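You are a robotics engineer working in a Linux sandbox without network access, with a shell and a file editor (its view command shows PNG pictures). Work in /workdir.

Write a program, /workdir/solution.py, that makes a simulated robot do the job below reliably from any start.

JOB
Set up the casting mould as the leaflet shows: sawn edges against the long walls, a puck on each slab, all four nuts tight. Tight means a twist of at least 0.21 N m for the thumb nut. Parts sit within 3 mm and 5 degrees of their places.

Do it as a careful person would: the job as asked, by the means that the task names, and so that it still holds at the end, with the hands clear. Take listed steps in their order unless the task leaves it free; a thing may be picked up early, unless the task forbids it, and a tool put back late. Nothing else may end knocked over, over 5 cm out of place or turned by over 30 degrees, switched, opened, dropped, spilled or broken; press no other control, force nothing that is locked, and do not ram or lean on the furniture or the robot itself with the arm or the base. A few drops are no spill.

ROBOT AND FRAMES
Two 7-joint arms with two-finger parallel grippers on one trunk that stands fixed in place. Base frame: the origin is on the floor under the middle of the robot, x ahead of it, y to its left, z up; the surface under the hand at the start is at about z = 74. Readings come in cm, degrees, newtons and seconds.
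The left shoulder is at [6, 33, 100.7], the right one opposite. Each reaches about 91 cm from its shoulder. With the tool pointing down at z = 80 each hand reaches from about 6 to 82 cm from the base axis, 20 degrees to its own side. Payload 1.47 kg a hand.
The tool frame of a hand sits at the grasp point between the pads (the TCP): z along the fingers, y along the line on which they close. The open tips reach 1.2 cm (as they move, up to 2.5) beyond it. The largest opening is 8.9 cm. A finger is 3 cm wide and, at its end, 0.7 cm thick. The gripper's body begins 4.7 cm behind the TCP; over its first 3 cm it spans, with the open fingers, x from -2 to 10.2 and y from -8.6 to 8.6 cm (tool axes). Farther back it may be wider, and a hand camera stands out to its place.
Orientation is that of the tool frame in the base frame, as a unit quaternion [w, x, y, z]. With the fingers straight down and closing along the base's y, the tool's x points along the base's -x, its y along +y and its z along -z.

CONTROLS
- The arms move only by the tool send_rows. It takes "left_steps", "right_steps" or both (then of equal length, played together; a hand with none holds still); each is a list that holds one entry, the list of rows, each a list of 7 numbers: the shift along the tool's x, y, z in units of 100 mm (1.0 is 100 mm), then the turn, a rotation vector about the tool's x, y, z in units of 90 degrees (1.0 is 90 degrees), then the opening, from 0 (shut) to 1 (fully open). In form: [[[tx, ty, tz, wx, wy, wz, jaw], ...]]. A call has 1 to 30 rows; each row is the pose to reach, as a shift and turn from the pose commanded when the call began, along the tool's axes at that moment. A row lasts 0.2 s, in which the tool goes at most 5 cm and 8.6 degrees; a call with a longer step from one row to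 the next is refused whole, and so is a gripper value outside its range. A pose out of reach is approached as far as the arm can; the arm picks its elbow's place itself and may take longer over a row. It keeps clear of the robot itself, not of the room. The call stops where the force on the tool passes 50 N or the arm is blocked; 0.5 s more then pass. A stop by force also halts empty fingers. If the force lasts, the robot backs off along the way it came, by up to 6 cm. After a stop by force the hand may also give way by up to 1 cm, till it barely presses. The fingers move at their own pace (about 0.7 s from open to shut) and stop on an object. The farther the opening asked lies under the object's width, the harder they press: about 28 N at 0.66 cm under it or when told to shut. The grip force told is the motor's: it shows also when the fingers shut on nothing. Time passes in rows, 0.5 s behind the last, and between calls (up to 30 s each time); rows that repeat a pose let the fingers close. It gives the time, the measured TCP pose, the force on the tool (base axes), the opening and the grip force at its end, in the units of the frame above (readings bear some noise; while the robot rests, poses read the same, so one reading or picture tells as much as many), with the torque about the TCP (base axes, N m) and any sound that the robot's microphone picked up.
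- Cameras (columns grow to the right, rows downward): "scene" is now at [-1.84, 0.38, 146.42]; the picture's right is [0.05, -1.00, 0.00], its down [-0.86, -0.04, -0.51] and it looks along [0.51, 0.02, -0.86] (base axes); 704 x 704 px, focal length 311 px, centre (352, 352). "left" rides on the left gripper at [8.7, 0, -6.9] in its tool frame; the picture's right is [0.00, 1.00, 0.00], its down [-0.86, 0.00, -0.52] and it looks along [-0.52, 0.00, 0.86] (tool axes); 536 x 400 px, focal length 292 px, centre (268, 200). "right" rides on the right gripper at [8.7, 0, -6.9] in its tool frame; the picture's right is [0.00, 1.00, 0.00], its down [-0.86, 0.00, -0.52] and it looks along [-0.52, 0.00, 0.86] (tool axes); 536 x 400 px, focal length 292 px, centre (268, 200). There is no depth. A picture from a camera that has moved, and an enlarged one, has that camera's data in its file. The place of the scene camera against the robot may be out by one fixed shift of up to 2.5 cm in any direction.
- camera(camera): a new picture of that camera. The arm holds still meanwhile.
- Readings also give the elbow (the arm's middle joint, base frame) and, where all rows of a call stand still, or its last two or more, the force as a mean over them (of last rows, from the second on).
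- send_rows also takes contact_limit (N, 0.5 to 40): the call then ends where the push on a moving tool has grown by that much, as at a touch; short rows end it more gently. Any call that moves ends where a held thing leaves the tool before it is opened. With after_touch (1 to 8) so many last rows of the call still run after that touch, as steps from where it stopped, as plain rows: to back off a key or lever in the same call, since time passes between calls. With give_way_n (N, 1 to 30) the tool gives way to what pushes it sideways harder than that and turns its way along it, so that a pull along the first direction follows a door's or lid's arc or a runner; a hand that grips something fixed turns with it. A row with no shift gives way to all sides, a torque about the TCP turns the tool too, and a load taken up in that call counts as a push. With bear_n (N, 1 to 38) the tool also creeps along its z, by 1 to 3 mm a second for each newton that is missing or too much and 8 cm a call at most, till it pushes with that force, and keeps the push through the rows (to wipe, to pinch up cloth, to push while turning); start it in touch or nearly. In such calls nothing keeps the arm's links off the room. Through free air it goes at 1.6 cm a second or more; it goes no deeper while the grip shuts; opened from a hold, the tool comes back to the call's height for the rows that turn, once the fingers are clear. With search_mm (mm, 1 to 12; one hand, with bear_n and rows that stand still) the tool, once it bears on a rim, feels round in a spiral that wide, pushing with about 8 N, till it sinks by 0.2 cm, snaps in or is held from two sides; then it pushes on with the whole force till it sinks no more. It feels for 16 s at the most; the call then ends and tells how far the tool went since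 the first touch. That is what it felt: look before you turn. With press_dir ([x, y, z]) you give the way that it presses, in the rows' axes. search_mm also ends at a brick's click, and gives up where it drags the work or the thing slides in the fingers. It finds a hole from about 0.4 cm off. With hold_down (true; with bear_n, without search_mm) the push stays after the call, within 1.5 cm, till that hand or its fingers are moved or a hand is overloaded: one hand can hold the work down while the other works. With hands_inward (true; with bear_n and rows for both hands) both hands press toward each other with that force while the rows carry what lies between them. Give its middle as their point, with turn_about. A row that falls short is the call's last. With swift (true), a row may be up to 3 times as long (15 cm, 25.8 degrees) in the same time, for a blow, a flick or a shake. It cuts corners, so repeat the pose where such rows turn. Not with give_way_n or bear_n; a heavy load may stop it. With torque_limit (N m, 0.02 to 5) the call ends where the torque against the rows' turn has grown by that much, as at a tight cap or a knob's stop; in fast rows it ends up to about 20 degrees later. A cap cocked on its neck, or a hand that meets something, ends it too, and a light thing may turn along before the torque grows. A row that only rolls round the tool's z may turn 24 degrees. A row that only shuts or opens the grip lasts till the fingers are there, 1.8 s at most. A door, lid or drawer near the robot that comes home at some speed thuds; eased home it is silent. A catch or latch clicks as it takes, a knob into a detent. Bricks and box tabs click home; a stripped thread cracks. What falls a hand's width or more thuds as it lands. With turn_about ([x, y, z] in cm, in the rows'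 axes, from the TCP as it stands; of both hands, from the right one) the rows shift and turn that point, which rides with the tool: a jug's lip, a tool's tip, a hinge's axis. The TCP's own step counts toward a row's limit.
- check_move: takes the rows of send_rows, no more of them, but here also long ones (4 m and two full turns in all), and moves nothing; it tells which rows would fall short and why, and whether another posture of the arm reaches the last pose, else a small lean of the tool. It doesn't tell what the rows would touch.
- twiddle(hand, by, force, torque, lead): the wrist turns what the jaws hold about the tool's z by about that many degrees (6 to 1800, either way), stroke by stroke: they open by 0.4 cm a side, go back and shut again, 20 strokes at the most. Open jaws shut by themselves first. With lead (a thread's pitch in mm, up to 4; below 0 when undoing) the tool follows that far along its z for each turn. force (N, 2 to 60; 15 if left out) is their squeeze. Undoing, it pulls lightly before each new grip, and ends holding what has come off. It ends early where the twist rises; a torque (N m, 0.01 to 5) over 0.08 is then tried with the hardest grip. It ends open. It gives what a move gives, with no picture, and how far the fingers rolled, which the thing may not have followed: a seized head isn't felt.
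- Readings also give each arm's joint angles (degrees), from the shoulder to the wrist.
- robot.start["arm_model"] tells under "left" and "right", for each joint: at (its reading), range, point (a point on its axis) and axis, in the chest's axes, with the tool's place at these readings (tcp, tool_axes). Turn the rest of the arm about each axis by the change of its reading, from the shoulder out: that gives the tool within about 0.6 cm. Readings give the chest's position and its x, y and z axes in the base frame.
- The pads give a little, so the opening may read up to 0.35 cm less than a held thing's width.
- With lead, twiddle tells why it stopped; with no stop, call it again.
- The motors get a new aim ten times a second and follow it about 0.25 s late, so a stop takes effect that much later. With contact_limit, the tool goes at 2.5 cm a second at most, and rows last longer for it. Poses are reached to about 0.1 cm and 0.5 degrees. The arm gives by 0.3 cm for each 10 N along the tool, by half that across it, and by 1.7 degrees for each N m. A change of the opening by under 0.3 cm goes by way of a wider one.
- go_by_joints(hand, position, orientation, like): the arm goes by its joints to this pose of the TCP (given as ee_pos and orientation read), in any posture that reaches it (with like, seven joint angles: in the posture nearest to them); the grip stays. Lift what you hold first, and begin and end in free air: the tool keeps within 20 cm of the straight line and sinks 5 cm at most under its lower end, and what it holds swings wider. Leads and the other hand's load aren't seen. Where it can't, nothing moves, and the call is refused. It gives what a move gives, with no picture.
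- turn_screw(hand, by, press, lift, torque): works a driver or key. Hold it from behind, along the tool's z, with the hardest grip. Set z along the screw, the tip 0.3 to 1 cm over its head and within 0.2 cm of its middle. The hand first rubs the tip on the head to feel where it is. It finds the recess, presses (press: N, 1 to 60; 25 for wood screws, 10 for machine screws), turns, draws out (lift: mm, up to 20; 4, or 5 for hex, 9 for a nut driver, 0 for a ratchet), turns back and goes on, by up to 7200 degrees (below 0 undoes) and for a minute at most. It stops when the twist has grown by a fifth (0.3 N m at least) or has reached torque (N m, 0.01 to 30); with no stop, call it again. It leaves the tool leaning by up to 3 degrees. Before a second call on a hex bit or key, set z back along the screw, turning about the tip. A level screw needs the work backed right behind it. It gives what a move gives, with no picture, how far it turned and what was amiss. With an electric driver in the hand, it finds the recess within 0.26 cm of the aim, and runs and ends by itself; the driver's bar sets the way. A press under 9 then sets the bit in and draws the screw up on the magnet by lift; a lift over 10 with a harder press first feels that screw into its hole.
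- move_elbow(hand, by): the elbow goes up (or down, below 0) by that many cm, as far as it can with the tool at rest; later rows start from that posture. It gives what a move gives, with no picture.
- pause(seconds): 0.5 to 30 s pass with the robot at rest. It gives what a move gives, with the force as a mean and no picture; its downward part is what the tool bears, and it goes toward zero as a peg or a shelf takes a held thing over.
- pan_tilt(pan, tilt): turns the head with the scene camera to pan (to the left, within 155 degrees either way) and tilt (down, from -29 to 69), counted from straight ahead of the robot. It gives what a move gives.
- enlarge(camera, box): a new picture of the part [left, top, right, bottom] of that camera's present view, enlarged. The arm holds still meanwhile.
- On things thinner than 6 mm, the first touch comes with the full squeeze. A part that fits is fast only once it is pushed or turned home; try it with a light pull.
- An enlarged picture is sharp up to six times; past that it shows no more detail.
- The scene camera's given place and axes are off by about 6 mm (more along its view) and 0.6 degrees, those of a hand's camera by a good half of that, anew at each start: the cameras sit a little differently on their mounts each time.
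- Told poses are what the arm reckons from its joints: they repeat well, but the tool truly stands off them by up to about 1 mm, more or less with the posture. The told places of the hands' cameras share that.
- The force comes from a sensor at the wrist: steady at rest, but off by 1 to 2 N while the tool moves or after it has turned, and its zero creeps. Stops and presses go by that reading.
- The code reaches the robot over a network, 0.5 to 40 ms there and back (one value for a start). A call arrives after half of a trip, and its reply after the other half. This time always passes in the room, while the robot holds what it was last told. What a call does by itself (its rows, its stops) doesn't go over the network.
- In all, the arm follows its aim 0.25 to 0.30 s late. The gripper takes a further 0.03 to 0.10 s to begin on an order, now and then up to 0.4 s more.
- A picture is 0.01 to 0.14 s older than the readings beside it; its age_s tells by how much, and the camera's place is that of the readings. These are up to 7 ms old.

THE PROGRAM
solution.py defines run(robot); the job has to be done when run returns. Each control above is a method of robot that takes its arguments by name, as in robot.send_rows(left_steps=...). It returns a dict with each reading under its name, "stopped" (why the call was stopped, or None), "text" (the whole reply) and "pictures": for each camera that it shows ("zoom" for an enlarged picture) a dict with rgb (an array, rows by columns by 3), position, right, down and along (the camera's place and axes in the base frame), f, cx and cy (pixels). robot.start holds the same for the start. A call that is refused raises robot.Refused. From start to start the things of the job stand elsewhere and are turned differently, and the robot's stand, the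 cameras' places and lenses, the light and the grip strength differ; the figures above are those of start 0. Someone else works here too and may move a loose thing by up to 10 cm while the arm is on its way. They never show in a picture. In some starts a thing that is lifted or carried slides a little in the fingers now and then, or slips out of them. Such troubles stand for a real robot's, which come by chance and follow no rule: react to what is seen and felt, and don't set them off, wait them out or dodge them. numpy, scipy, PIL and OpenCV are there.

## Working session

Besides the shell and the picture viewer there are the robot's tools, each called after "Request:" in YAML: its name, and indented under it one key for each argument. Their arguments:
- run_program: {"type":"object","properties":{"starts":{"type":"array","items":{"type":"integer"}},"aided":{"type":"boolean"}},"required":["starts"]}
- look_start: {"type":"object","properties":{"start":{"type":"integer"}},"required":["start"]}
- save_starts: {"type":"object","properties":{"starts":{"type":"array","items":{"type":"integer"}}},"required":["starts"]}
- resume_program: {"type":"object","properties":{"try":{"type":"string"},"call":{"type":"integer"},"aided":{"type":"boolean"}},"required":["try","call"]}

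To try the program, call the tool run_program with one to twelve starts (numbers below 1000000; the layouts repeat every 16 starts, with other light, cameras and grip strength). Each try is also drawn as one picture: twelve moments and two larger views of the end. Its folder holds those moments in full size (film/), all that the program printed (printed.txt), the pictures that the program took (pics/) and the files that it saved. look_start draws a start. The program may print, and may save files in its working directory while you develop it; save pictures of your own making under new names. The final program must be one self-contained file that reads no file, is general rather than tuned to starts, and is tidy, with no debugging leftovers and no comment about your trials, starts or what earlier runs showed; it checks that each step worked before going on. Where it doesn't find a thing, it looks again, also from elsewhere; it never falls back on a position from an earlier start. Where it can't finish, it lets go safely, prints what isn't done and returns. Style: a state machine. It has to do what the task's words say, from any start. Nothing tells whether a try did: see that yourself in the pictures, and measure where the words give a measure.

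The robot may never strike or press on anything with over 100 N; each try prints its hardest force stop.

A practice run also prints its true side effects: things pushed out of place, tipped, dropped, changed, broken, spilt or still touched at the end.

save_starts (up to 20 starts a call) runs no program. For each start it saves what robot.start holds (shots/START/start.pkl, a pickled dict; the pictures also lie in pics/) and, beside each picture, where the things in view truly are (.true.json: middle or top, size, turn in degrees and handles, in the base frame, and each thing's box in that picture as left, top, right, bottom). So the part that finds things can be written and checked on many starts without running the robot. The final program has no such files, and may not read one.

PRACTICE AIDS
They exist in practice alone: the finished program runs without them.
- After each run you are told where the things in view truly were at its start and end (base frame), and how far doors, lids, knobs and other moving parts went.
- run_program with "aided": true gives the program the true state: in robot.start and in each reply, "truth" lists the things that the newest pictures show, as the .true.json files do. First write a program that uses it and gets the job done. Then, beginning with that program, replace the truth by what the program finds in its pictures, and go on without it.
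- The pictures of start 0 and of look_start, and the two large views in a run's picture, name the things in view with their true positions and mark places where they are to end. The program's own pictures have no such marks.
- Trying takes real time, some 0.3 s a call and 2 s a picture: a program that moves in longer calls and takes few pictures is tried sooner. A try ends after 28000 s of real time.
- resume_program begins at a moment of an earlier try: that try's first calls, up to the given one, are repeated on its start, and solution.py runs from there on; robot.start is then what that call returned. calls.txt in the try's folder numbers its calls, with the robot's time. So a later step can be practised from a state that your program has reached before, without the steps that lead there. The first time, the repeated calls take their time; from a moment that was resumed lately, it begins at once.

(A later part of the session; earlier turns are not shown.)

```bash
cd /workdir && cat src/30_shapes.py src/40_vision.py
```

```text
# ---------------------------------------------------------------------------
# Shapes of the kit and of the gripper
# ---------------------------------------------------------------------------

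PLATE = (19.0, 30.0, 1.5)
STUD_X, STUD_Y, STUD_HEIGHT, STUD_RADIUS = 7.4, 6.25, 5.5, 0.39
HOLE_RADIUS = 0.475
GROOVE_STEP, GROOVE_WIDTH, GROOVE_DEPTH = 12.5, 1.15, 0.7
LIVE_EDGE = [1.78, 2.07, 2.16, 1.86, 1.46, 1.36, 1.66, 1.96, 2.06, 1.86, 1.47, 1.08, 0.78, 0.86, 1.19]
KNOB_RADIUS, KNOB_FOOT, COLLAR_RADIUS, BORE_RADIUS = 1.58, -0.3, 0.7, 0.46
BOARD = (-22.0, 11.0, -43.5, 43.5)
LEAFLET_SIZE = (42.2, 30.1)
TABLE_TOP, BOARD_THICKNESS, MAT_THICKNESS, RAIL_HEIGHT = 74.0, 1.4, 0.2, 1.0
BOARD_TOP = TABLE_TOP + BOARD_THICKNESS
PLATE_TOP = BOARD_TOP + MAT_THICKNESS + PLATE[2]
PAD_HALF_WIDTH, PAD_THICKNESS, PAD_LENGTH, FULL_GAP = 1.55, 0.78, 3.8, 8.88


class Solids:
    """Boxes and cylinders, each as a pose, half sizes and a flag that tells a cylinder."""

    def __init__(self, items=(), arrays=None):
        self.T, self.half, self.round = arrays or (np.array([i[0] for i in items]).reshape(-1, 4, 4),
                                                   np.array([i[1] for i in items], float).reshape(-1, 3),
                                                   np.array([i[2] for i in items], bool))

    def moved(self, T):
        return Solids(arrays=(T @ self.T, self.half, self.round))

    def grown(self, margin):
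        return Solids(arrays=(self.T, self.half + margin, self.round))

    def subset(self, keep):
        return Solids(arrays=(self.T[keep], self.half[keep], self.round[keep]))

    def near(self, point, reach):
        return self.subset(self.distances(np.reshape(point, (1, 3)))[:, 0] < reach)

    @staticmethod
    def joined(groups):
        groups = [Solids(), *groups]
        return Solids(arrays=tuple(np.concatenate([getattr(g, k) for g in groups]) for k in ("T", "half", "round")))

    def local(self, points):
        return (points[None] - self.T[:, None, :3, 3]) @ self.T[:, :3, :3]

    def distances(self, points):
        """Signed distance of every point from every solid."""
        q = np.abs(self.local(points))
        q[self.round, :, 0] = np.hypot(q[self.round, :, 0], q[self.round, :, 1])
        q[self.round, :, 1] = -99
        q -= self.half[:, None]
        outside = np.maximum(q, 0)
        deepest = np.maximum(np.maximum(q[..., 0], q[..., 1]), q[..., 2])
        return np.sqrt(np.einsum("spk,spk->sp", outside, outside)) + np.minimum(deepest, 0)

    def distance(self, points):
        return self.distances(points).min(0, initial=99.0)

    def nearest(self, points, enough):
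        """The least distance of any point, if that is under `enough`."""
        extent = np.einsum("sij,sj->si", np.abs(self.T[:, :3, :3]), self.half) + enough
        low, high = self.T[:, :3, 3] - extent, self.T[:, :3, 3] + extent
        points = points[np.all((points > low.min(0, initial=1e9)) & (points < high.max(0, initial=-1e9)), 1)]
        if not len(points):
            return enough
        close = np.all((low < points.max(0)) & (high > points.min(0)), 1)
        return min(enough, self.subset(close).distance(points).min())

    def first_hit(self, starts, ends):
        """For each segment, the share of its way at which it meets a solid (inf: never)."""
        a = self.local(starts)
        d = self.local(np.broadcast_to(ends, starts.shape)) - a
        d[np.abs(d) < 1e-9] = 1e-9
        middle, half = -a / d, self.half[:, None] / np.abs(d)
        ar, dr = a[self.round, :, :2], d[self.round, :, :2]
        square = np.sum(dr * dr, -1)
        nearest = -np.sum(ar * dr, -1) / square
        chord = (self.half[self.round, :1] ** 2 - np.sum((ar + nearest[..., None] * dr) ** 2, -1)) / square
        middle[self.round, :, :2] = nearest[..., None]
        half[self.round, :, :2] = (np.sign(chord) * np.sqrt(np.abs(chord)))[..., None]
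        low, high = middle - half, middle + half
        enter = np.maximum(np.maximum(low[..., 0], low[..., 1]), np.maximum(low[..., 2], 0))
        leave = np.minimum(np.minimum(high[..., 0], high[..., 1]), np.minimum(high[..., 2], 1))
        return np.where(enter < leave, enter, np.inf).min(0, initial=np.inf)

    def corners(self):
        signs = np.array(list(itertools.product((-1, 1), repeat=3)), float)
        ring = np.array([[np.cos(a), np.sin(a), z] for a in np.radians(range(0, 360, 30)) for z in (-1, 1)])
        return np.vstack([apply(T, (ring if r else signs) * h) for T, h, r in zip(self.T, self.half, self.round)])


class Hull:
    """Solids with points on their edges, to tell how near two things come."""

    def __init__(self, solids, points=None):
        self.solids, self.points = solids, solids.corners() if points is None else points

    def moved(self, T):
        return Hull(self.solids.moved(T), apply(T, self.points))

    def near(self, point, reach):
        return Hull(self.solids.near(point, reach), self.points[np.linalg.norm(self.points - point, axis=1) < reach])

    @staticmethod
    def joined(hulls):
        return Hull(Solids.joined([h.solids for h in hulls]), np.vstack([np.zeros((0, 3))] + [h.points for h in hulls]))

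    def gap(self, other, enough=3.0):
        return min(self.solids.nearest(other.points, enough), other.solids.nearest(self.points, enough))


def block(x0, x1, y0, y1, z0, z1):
    low, high = np.array([x0, y0, z0]), np.array([x1, y1, z1])
    return shift((low + high) / 2), np.abs(high - low) / 2, False


def cylinder(x, y, radius, z0, z1):
    return shift(x, y, (z0 + z1) / 2), (radius, radius, (z1 - z0) / 2), True


def rod(a, b, radius):
    return *beam(a, b, unit(np.cross(b - a, [0.3, 0.9, 0.1])), radius, radius)[:2], True


def beam(a, b, across, half_width, half_thickness):
    a, b = np.array(a, float), np.array(b, float)
    along = unit(b - a)
    R = np.column_stack([across, np.cross(along, across), along])
    return pose(R, (a + b) / 2), (half_width, half_thickness, np.linalg.norm(b - a) / 2), False


class Shape:
    """What a thing is made of (solids) and what can be seen of it (points along its edges).

    Each edge point has its tangent and, for both faces that meet there, the normal, the extent and
    whether the face has the thing's colour. Points with a radius lie on the axis of a round edge.
    """

    def __init__(self, name, colour, solids, spacing=0.3):
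        self.name, self.colour, self.spacing = name, colour, spacing
        self.solids = Solids(solids)
        self.corners = self.solids.corners()
        self.half = np.abs(self.corners).max(0)
        self.round = bool(self.solids.round.all())
        self.flips = [np.eye(4)]
        self.rows = np.zeros((0, 18))

    point = property(lambda self: self.rows[:, 0:3])
    tangent = property(lambda self: self.rows[:, 3:6])
    normals = property(lambda self: self.rows[:, 6:12].reshape(-1, 2, 3))
    extents = property(lambda self: self.rows[:, 12:14])
    tinted = property(lambda self: self.rows[:, 14:16] > 0)
    radius = property(lambda self: self.rows[:, 16])
    length = property(lambda self: self.rows[:, 17])

    def hull(self):
        return Hull(self.solids, np.vstack([self.corners, self.point[::2]]))

    def edge(self, a, b, normals=np.zeros((2, 3)), extents=(9, 9), tinted=(0, 0), radius=0.0):
        a, b = np.array(a, float), np.array(b, float)
        size = np.linalg.norm(b - a)
        n = max(1, round(size / self.spacing))
        rest = np.r_[unit(b - a), np.ravel(normals), extents, tinted, radius, size / n]
        self.rows = np.vstack([self.rows] + [np.r_[a + (b - a) * (k + 0.5) / n, rest] for k in range(n)])

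    def prism(self, outline, low, high, breadth, face=1, sides=1, levels=(1, -1)):
        """Edges of an outline (material to its left) that is drawn up from low to high."""
        corners = np.c_[outline, np.zeros(len(outline))]
        steps = np.roll(corners, -1, 0) - corners
        normals, sizes = np.cross(unit(steps), Z), np.linalg.norm(steps, axis=1)
        sides = np.broadcast_to(sides, len(corners))
        for i, a in enumerate(corners):
            for up in levels:
                lift = Z * (high if up > 0 else low)
                self.edge(a + lift, a + steps[i] + lift, (up * Z, normals[i]), (breadth, high - low),
                          (face, sides[i]) if sides[i] >= 0 else (0, 0))
            if np.cross(normals[i - 1], normals[i])[2] > 0.7:
                self.edge(a + low * Z, a + high * Z, normals[[i - 1, i]], sizes[[i - 1, i]],
                          sides[[i - 1, i]] if min(sides[[i - 1, i]]) >= 0 else (0, 0))
        return self

    def hole(self, x, radius, low, high):
        return self.prism(circle(radius, 16)[::-1] + [x, 0], low, high, 0.8, sides=-1)

    def same_when_flipped(self, *axes):
        self.flips += [turn(axis, 180) for axis in axes]
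        return self


def circle(radius, n):
    a = np.arange(n) * 2 * np.pi / n
    return np.c_[np.cos(a), np.sin(a)] * radius / np.cos(np.pi / n)


def rectangle(x0, x1, y0, y1):
    return [(x0, y0), (x1, y0), (x1, y1), (x0, y1)]


def plain_bar(name, colour, x, y, z, sides=1):
    shape = Shape(name, colour, [block(-x, x, -y, y, -z, z)]).same_when_flipped(X, Y, Z)
    return shape.prism(rectangle(-x, x, -y, y), -z, z, 2 * y, sides=sides)


def long_wall():
    x, y, z = 14.5, 1.2, 1.7
    floor = y - GROOVE_DEPTH
    outline, sides, cuts = [(-x, y), (-x, -y), (x, -y), (x, y)], [1, 1, 1, 1], [x]
    for middle in (GROOVE_STEP, 0, -GROOVE_STEP):
        a, b = middle + GROOVE_WIDTH / 2, middle - GROOVE_WIDTH / 2
        outline += [(a, y), (a, floor), (b, floor), (b, y)]
        sides += [-1, -1, -1, 1]
        cuts += [a, b]
    ribs = [block(a, b, -y, y, -z, z) for a, b in np.reshape(cuts + [-x], (-1, 2))]
    shape = Shape("long wall", "blue", [block(-x, x, -y, floor, -z, z)] + ribs).same_when_flipped(Y)
    shape.prism(outline, -z, z, 2 * y, sides=sides)
    return shape.hole(STUD_Y, HOLE_RADIUS, -z, z).hole(-STUD_Y, HOLE_RADIUS, -z, z)


def clamp_bar():
    shape = plain_bar("clamp bar", "steel", 9.0, 1.3, 0.6, sides=0)
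    return shape.hole(STUD_X, HOLE_RADIUS, -0.6, 0.6).hole(-STUD_X, HOLE_RADIUS, -0.6, 0.6)


def slab(colour):
    x, y, z = 5.6, 2.19, 0.9
    xs = np.linspace(-x, x, len(LIVE_EDGE))
    strips = [block(xs[i], xs[i + 2], -y, min(LIVE_EDGE[i:i + 3]), -z, z) for i in range(0, len(xs) - 1, 2)]
    outline = [(-x, -y), (x, -y), *zip(xs[::-1], LIVE_EDGE[::-1])]
    sides = [1, 1] + [0] * (len(xs) - 1) + [1]
    return Shape(colour + " slab", colour, strips).prism(outline, -z, z, 3.5, sides=sides)


def puck():
    shape = Shape("puck", "dark", [cylinder(0, 0, 1.2, -0.8, 0.8)]).same_when_flipped(X)
    for side in (1, -1):
        shape.edge(-0.8 * Z, 0.8 * Z, tinted=(1, 1), radius=side * 1.2)
    return shape.prism(circle(1.2, 32), -0.8, 0.8, 2.0)


def thumb_nut():
    solids = [cylinder(0, 0, KNOB_RADIUS, KNOB_FOOT, 1.1), cylinder(0, 0, COLLAR_RADIUS, -1.1, KNOB_FOOT)]
    shape = Shape("thumb nut", "red", solids)
    for side in (1, -1):
        shape.edge(KNOB_FOOT * Z, 1.1 * Z, tinted=(1, 1), radius=side * (KNOB_RADIUS + 0.04))
        shape.edge(-1.1 * Z, KNOB_FOOT * Z, radius=side * COLLAR_RADIUS)
    shape.prism(circle(KNOB_RADIUS, 41), KNOB_FOOT, 1.1, 2.0)
    shape.prism(circle(COLLAR_RADIUS, 16), -1.1, KNOB_FOOT, 1.0, sides=-1, levels=(-1,))
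    return shape.hole(0, BORE_RADIUS, -1.1, 1.1)


def stud_places():
    return [(a * STUD_X, b * STUD_Y) for a in (1, -1) for b in (1, -1)]


def base_plate(bevel=0.18):
    x, y, z = PLATE[0] / 2, PLATE[1] / 2, PLATE[2]
    studs = [cylinder(a, b, STUD_RADIUS, 0, STUD_HEIGHT) for a, b in stud_places()]
    shape = Shape("base plate", "white", [block(-x, x, -y, y, -z, 0)] + studs, 0.5)
    corners = np.c_[rectangle(bevel - x, x - bevel, bevel - y, y - bevel), np.zeros(4)]
    for a, b in zip(corners, np.roll(corners, -1, 0)):
        for up, level in ((1, -bevel), (-1, bevel - z)):
            shape.edge(a + level * Z, b + level * Z, (up * Z, np.cross(unit(b - a), Z)), (9, z), (1, 0), bevel)
    shape.spacing = 0.25
    for a, b in stud_places():
        for side in (1, -1):
            shape.edge((a, b, 0.4), (a, b, STUD_HEIGHT - 0.2), radius=side * STUD_RADIUS)
    return shape


def kit_board():
    """The board that the kit comes on, with its rails and racks, from the middle of the mat."""
    rails = [block(x - 0.5, x + 0.5, 20.3, 31.2, 0, RAIL_HEIGHT) for x in (-5, 5)]
    racks = [block(x - 3, x + 3, y + side * 0.6, y + side * 1.1, 0, 0.8)
             for x, y in ((2.5, -35.8), (2.5, -40.3), (-13.5, -38.0)) for side in (1, -1)]
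    shape = Shape("board", None, [block(*BOARD, -BOARD_THICKNESS, 0)] + rails + racks, 0.6)
    for T, (x, y, z) in zip(shape.solids.T, shape.solids.half):
        shape.prism(np.array(rectangle(-x, x, -y, y)) + T[:2, 3], T[2, 3] - z, T[2, 3] + z, 2 * min(x, y), levels=(1,))
    return shape


def leaflet():
    """The sheet that leans behind the mould, from the middle of its lower edge."""
    lean, (width, length) = turn(Y, 30), LEAFLET_SIZE
    T, half, _ = block(0, 0.3, -width / 2, width / 2, 0, length)
    shape = Shape("leaflet", None, [(lean @ T, half, False)], 1.0)
    shape.face = apply(lean, [(0, width / 2, length), (0, -width / 2, length), (0, -width / 2, 0), (0, width / 2, 0)])
    for a, b in zip(shape.face, np.roll(shape.face, 1, 0)):
        shape.edge(a, b)
    return shape


def tip_reach(gap):
    """How far the finger tips stand out beyond the TCP at this opening."""
    return np.sqrt(5.5 ** 2 - (gap / 2 - 0.894) ** 2) - 3.0


def fingers(gap):
    tip, inner, items = tip_reach(gap), gap / 2, []
    knee = [np.interp(gap, (0, 2.68, 4.88, 8.88), v) for v in ((4.7, 5.9, 6.8, 8.0), (-4.3, -4.8, -5.4, -6.8))]
    for s in (1, -1):
        items += [block(-PAD_HALF_WIDTH, PAD_HALF_WIDTH, s * inner, s * (inner + PAD_THICKNESS), tip - PAD_LENGTH, tip),
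                  block(-0.8, 0.8, s * (inner + 0.3), s * (inner + 1.3), tip - 4.5, tip - 0.95),
                  block(-1.4, 1.4, s * (inner + 0.3), s * (inner + 1.7), tip - 5.5, tip - 3.8),
                  beam((0, s * (inner + 1.1), tip - 4.5), (0, s * knee[0], knee[1]), X, 0.9, 0.7),
                  beam((0, s * (inner + 1.0), tip - 4.5), (0, s * 2.0, -7.5), X, 1.4, 0.65),
                  beam((0, s * knee[0], knee[1] + 0.3), (0, s * 3.5, -9.0), X, 0.8, 0.7)]
    return Solids(items)


def finger_outline(gap):
    """The edges of the open fingers that the hand's own camera sees against the room."""
    tip, inner = tip_reach(gap), gap / 2
    shape = Shape("fingers", "black", [block(-1, 1, -1, 1, -12, -10)], 0.15)
    for s in (1, -1):
        for a, b, normals in (((-1, inner, tip - 0.19), (1, inner, tip - 0.19), (-Y, Z)),
                              ((-1.44, inner, tip - 3), (-1.44, inner, tip - 0.6), (-Y, -X)),
                              ((1.5, inner + 0.87, tip - 3.3), (1.5, inner + 0.87, tip - 2.3), (X, Y)),
                              ((1.5, inner + 0.76, tip - 1.5), (1.5, inner + 0.76, tip - 0.5), (X, Y)),
< truncated lines 322-379 >
...---

COARSE = 8


def ramp(value, low, high):
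    return np.clip((value - low) / (high - low), 0, 1)


def colour_mask(rgb, colour):
    """How well each pixel fits a colour of the kit, from 0 to 1."""
    r, g, b = np.moveaxis(np.log(rgb + 6), -1, 0)
    ruddy, warm = r - g, g - b
    if colour == "blue":
        return ramp(b - r, 0.15, 0.4)
    if colour == "red":
        return ramp(ruddy - 0.15 * warm, 0.25, 0.45)
    if colour == "scarlet":
        return ramp(ruddy - 0.6 * warm, 0.62, 0.78)
    if colour == "yellow":
        return ramp(warm, 0.38, 0.6) * ramp(ruddy, 0.55, 0.43)
    level, grey = g - np.percentile(g[::4, ::4], 60), ramp(np.abs(r - b), 0.3, 0.12)
    if colour == "white":
        return grey * ramp(level, -0.15, 0.2)
    if colour == "steel":
        return grey * ramp(level, -0.75, -0.45)
    if colour == "black":
        return ramp(level, -0.4, -1.1)
    return np.maximum(grey * ramp(level, -0.1, -0.35), ramp(level, -0.8, -1.3) * ramp(np.abs(r - b - 0.2), 0.6, 0.45))


class Camera:
    """What has been learnt about a camera: how it sits on its mount, and its colour cast."""

    def __init__(self, name):
        self.name, self.mount, self.balance = name, np.zeros(6), np.ones(3, np.float32)
        self.mount_spread = np.array([2.0] * 3 + [0.8] * 3 if name == "scene" else [0.4] * 3 + [0.5] * 3)
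        self.jitter = np.array([0.03] * 3 + [0.02] * 3 if name == "scene" else [0.06] * 3 + [0.08] * 3)


class View:
    """One picture, with the robot's parts that may hide things in it."""

    def __init__(self, picture, camera, blockers):
        axes = np.column_stack([picture[k] for k in ("right", "down", "along")])
        self.told = pose(Rotation.from_matrix(axes).as_matrix(), picture["position"])
        self.f, self.centre = picture["f"], np.array([picture["cx"], picture["cy"]]) - 0.5
        self.raw = np.asarray(picture["rgb"])
        self.rgb = cv2.GaussianBlur(self.raw.astype(np.float32), (0, 0), 0.6)
        self.size = np.array(self.rgb.shape[1::-1])
        self.camera, self.blockers, self.masks = camera, blockers, {}
        self.own, self.jitter = np.zeros(6), camera.jitter

    @property
    def T(self):
        return self.told @ from_vector(self.camera.mount) @ from_vector(self.own)

    def twin(self):
        """The same picture, with a pose that can be fitted without changing this one."""
        twin = copy.copy(self)
        twin.own = self.own.copy()
        return twin

    def project(self, points):
        q = apply(inv(self.T), points)
        return self.centre + self.f * q[..., :2] / np.maximum(q[..., 2:], 1e-3)

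    def inside(self, pixels, margin=0):
        return np.all((pixels >= margin) & (pixels <= self.size - 1 - margin), -1)

    def shows(self, points, solids=None):
        """Which points lie in the picture with nothing in front of them."""
        eye = self.T[:3, 3]
        seen = self.inside(self.project(points), 2)
        if seen.any():
            solids = Solids.joined([self.blockers] + ([solids] if solids else []))
            spots = points[seen]
            middle = spots.mean(0)
            towards = solids.T[:, :3, 3] - middle
            way = eye - middle
            off = np.linalg.norm(towards - np.clip(towards @ way / (way @ way), 0, 1)[:, None] * way, axis=1)
            spread = np.linalg.norm(spots - middle, axis=1).max()
            solids = solids.subset(off < spread + np.linalg.norm(solids.half, axis=1))
            rays = unit(eye - spots)
            seen[seen] = np.isinf(solids.first_hit(spots + 0.12 * rays, eye - 0.5 * rays))
        return seen

    def unblocked(self):
        """A coarse image of where the robot is not in the way."""
        u, v = np.meshgrid(*(np.arange(0, n + COARSE, COARSE) for n in self.size))
        rays = unit(np.c_[(np.c_[u.ravel(), v.ravel()] - self.centre) / self.f, np.ones(u.size)])
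        hits = [self.blockers.first_hit(apply(self.T, 1.5 * r), apply(self.T, 120 * r)) for r in np.array_split(rays, 8)]
        return cv2.erode(np.isinf(np.concatenate(hits)).reshape(u.shape).astype(np.float32), np.ones((3, 3)))

    def open_at(self, pixels):
        return self.inside(pixels) & (self.sample(self.unblocked, pixels / COARSE) > 0.5)

    @staticmethod
    def sample(image, pixels):
        count = pixels.size // 2
        grid = np.zeros((count // 256 + 1, 256, 2), np.float32)
        grid.reshape(-1, 2)[:count] = np.clip(pixels.reshape(-1, 2), -9, 9999)
        values = cv2.remap(image, grid, None, cv2.INTER_LINEAR, borderMode=cv2.BORDER_REPLICATE)
        return values.reshape(-1, *image.shape[2:])[:count].reshape(pixels.shape[:-1] + image.shape[2:])

    def mask(self, colour):
        if colour not in self.masks:
            self.masks[colour] = colour_mask(self.rgb * self.camera.balance, colour).astype(np.float32)
        return self.masks[colour]


class Outline:
    """The edge points of a body that a view shows."""

    def __init__(self, view, body, scenery, by_colour=False):
        shape, R = body.shape, body.T[:3, :3]
        sight = apply(inv(body.T), view.T[:3, 3]) - shape.point
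        scale = view.f / np.linalg.norm(sight, axis=1)
        sight = unit(sight)
        facing = np.einsum("nfk,nk->nf", shape.normals, sight)
        front = facing > 0
        barrel, rounded = ~shape.normals.any((1, 2)), shape.radius != 0
        flank = unit(np.cross(shape.tangent, sight))
        outward = np.where(barrel[:, None], flank * np.sign(shape.radius)[:, None], shape.normals.sum(1))
        flank *= np.sign(np.sum(flank * outward, 1, keepdims=True) + 1e-9)
        rim = barrel | (front[:, 0] != front[:, 1])
        points = shape.point + np.where(rim[:, None], flank, unit(outward)) * np.abs(shape.radius)[:, None]
        breadth = np.where(front, facing * shape.extents * scale[:, None], 99).min(1)
        if by_colour:
            shown = (facing > 0.1) & shape.tinted
            mirroring = (shown & (facing < 0.35) & (facing * shape.extents > 0.3)).any(1) & (shape.colour == "blue")
            keep = ((shown[:, 0] != shown[:, 1]) & ~mirroring) | (barrel & shape.tinted[:, 0])
            beyond = np.where(shown[:, :1], shape.normals[:, 1], shape.normals[:, 0])
            outward = np.where(barrel[:, None], outward, beyond)
        else:
            keep = (rim | (front.all(1) & ~rounded)) & ((breadth > 3) | (rim & (breadth < 0.5)))
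        keep &= np.abs(np.sum(shape.tangent * sight, 1)) < 0.97
        self.whole = np.sum(shape.length[keep])
        keep[keep] = view.shows(apply(body.T, points[keep]), Solids.joined([scenery, body.solids().grown(-0.06)]))
        self.view, self.body, self.points, self.scale = view, body, points[keep], scale[keep]
        self.index, self.length = np.flatnonzero(keep), shape.length[keep]
        world = apply(body.T, self.points)
        self.pixels = view.project(world)
        along = (view.project(world + 0.01 * shape.tangent[keep] @ R.T) - self.pixels) / 0.01
        self.along = unit(along)
        self.normal = self.along[:, ::-1] * [1, -1]
        away = view.project(world + 0.01 * outward[keep] @ R.T) - self.pixels
        self.normal *= np.sign(np.sum(away * self.normal, 1, keepdims=True) + 1e-12)
        self.share = np.minimum(np.linalg.norm(along, axis=1) * self.length / 10, np.minimum(1, self.length / 0.6))
        self.by_colour = by_colour
        self.offset, self.found = np.zeros(len(world)), np.zeros(len(world), bool)

    def profiles(self, image, steps):
        line = self.pixels[:, None] + steps[None, :, None] * self.normal[:, None]
        return sum(View.sample(image, line + k * self.along[:, None]) for k in (-1, 0, 1)) / 3

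    def search(self, reach):
        """Looks across each edge point, as far as `reach` cm, for the edge in the picture."""
        if not len(self.points):
            return self
        limit = np.maximum(reach * self.scale, 2.0)[:, None]
        steps = np.arange(-np.ceil(limit.max()) - 4, np.ceil(limit.max()) + 4.1, 0.5)
        if self.by_colour:
            line = self.profiles(self.view.mask(self.body.shape.colour), steps)
            slope, least = -ndimage.gaussian_filter1d(line, 2.0, axis=1, order=1), 0.06
        else:
            line = self.profiles(self.view.rgb, steps)
            change = ndimage.gaussian_filter1d(line, 1.0, axis=1, order=1)
            slope, least = np.sqrt(np.square(change) @ np.float32([0.3, 0.5, 0.2])), 1.5
        before, here, after = slope[:, :-2], slope[:, 1:-1], slope[:, 2:]
        steps = steps[1:-1]
        peak = (here >= before) & (here > after) & (here > least) & (np.abs(steps) <= limit)
        peak &= here > 0.5 * ndimage.maximum_filter1d(here, 13, axis=1)
        merit = peak * np.sqrt(np.clip(here, 0, 10 * least)) * np.exp(-(steps / limit) ** 2)
        rows, best = np.arange(len(merit)), merit.argmax(1)
        a, b, c = before[rows, best], here[rows, best], after[rows, best]
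        self.found = merit[rows, best] > 0
        self.offset = steps[best] + 0.5 * np.clip(0.5 * (c - a) / np.maximum(2 * b - a - c, 1e-6), -1, 1)
        return self

    def misfit(self):
        """Pixel distances from the found edges, the points, and how the distances grow as they move."""
        camera = self.view.T
        world = apply(self.body.T, self.points)
        q = apply(inv(camera), world)
        slant = q[:, :2] / q[:, 2:]
        miss = np.sum((self.view.centre + self.view.f * slant - self.pixels) * self.normal, 1) - self.offset
        gradient = np.c_[self.normal, -np.sum(self.normal * slant, 1)] * self.view.f / q[:, 2:]
        return miss, world, gradient @ camera[:3, :3].T

    def matched(self, tolerance):
        """Length of the outline that lies within `tolerance` cm (or a pixel) of an edge in the picture."""
        return np.sum(self.length[self.found & (np.abs(self.offset) < np.maximum(1.0, tolerance * self.scale))])


class Freedom:
    """How far some bodies may be off together: three shifts and three turns in the axes of a frame."""

    def __init__(self, bodies, spread, frame=None):
        self.bodies = bodies if isinstance(bodies, list) else [bodies]
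        self.frame = shift(self.bodies[0].p) if frame is None else frame
        self.spread, self.value = np.array(spread, float), np.zeros(6)
        self.doubt = self.spread

    def motion(self):
        return self.frame @ from_vector(self.value) @ inv(self.frame)


def lever(gradient, points, origin, axes):
    return np.c_[gradient @ axes, np.radians(np.cross(points - origin, gradient) @ axes)]


ROUGH = ((1.2, True), (0.7, True), (0.35, True))
FINE = ((0.2, False), (0.1, False), (0.06, False))


def fit(views, freedoms, scenery, stages, fixed=(), jitter=True, mounts=()):
    """Moves bodies and cameras, within their freedom, till the edges lie on those in the pictures.

    `scenery` lists the bodies that may hide edges; `fixed` bodies are matched but stay.
    """
    bodies = list(dict.fromkeys([b for f in freedoms for b in f.bodies] + list(fixed)))
    origin = {b: b.T for b in bodies}
    shaky = list(views) if jitter else []
    blocks = ([(f, f.value, f.spread) for f in freedoms] + [(v, v.own, v.jitter) for v in shaky]
              + [(c, c.mount, c.mount_spread) for c in mounts])
    column = {owner: 6 * k for k, (owner, _, _) in enumerate(blocks)}
    prior = 1 / np.concatenate([spread for _, _, spread in blocks]) ** 2
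    outlines, system = [], np.diag(prior)
    for reach, by_colour in stages:
        outlines = []
        for body in bodies:
            others = Solids.joined([b.solids() for b in scenery if b is not body])
            outlines += [Outline(v, body, others, by_colour and bool(body.shape.colour)).search(reach) for v in views]
        outlines = [o for o in outlines if o.found.any()]
        for tightness in (1.0, 0.6, 0.35, 0.25):
            system = np.diag(prior)
            pull = -prior * np.concatenate([value for _, value, _ in blocks])
            for o in outlines:
                miss, points, gradient = o.misfit()
                noise = np.hypot(0.6, 0.04 * o.scale) if by_colour else np.hypot(0.25, 0.01 * o.scale)
                tolerance = np.maximum(tightness * reach * o.scale, 1.5 * noise)
                weight = o.found * o.share / noise ** 2 / (1 + (miss / tolerance) ** 2) ** 2
                owners = [f for f in freedoms if o.body in f.bodies]
                levers = [lever(gradient, points, apply(f.frame, f.value[:3]), f.frame[:3, :3]) for f in owners]
                eye = o.view.T
                for owner in (o.view, o.view.camera):
                    if owner in column:
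                        owners.append(owner)
                        levers.append(-lever(gradient, points, eye[:3, 3], eye[:3, :3]))
                if owners:
                    J, at = np.hstack(levers), np.concatenate([column[w] + np.arange(6) for w in owners])
                    system[np.ix_(at, at)] += J.T @ (J * weight[:, None])
                    pull[at] -= J.T @ (weight * miss)
            for (_, value, _), step in zip(blocks, np.linalg.solve(system, pull).reshape(-1, 6)):
                value += step
            for body in bodies:
                body.T = origin[body]
                for f in freedoms:
                    if body in f.bodies:
                        body.T = f.motion() @ body.T
    for f, doubt in zip(freedoms, np.sqrt(np.diag(np.linalg.inv(system))).reshape(-1, 6)):
        f.doubt = doubt
    return outlines


def agreement(views, bodies, scenery):
    """The share of the bodies' edges that the views bear out (0 to 1), and how many outlines' worth they show."""
    others = {body: Solids.joined([b.solids() for b in scenery if b is not body]) for body in bodies}
    shares = []
    for by_colour, tolerance in ((True, 0.15), (False, 0.07)):
        outlines = [Outline(v, b, others[b], by_colour).search(1.5 * tolerance) for v in views for b in bodies]
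        shown = sum(o.length.sum() for o in outlines)
        shares.append(sum(o.matched(tolerance) for o in outlines) / (shown + 0.5))
    return np.mean(shares), sum(o.length.sum() / (o.whole + 1e-6) for o in outlines)


def track(views, bodies, spread, frame, scenery, enough=0.8):
    """Fits bodies that move as one, from near by and if need be from further off. Returns their agreement."""
    start, tries = [b.T for b in bodies], []
    for stages in (FINE, ROUGH[1:] + FINE, ((0.8, False), (0.4, False)) + FINE, ((2.0, True),) + ROUGH + FINE):
        for body, T in zip(bodies, start):
            body.T = T
        fit(views, [Freedom(bodies, spread, frame)], scenery, stages, jitter=False)
        tries.append((agreement(views, bodies, scenery)[0] - 0.02 * bool(tries), [b.T for b in bodies]))
        if tries[-1][0] > enough:
            break
    score, poses = max(tries, key=lambda pair: pair[0])
    for body, T in zip(bodies, poses):
        body.T = T
    return score
```

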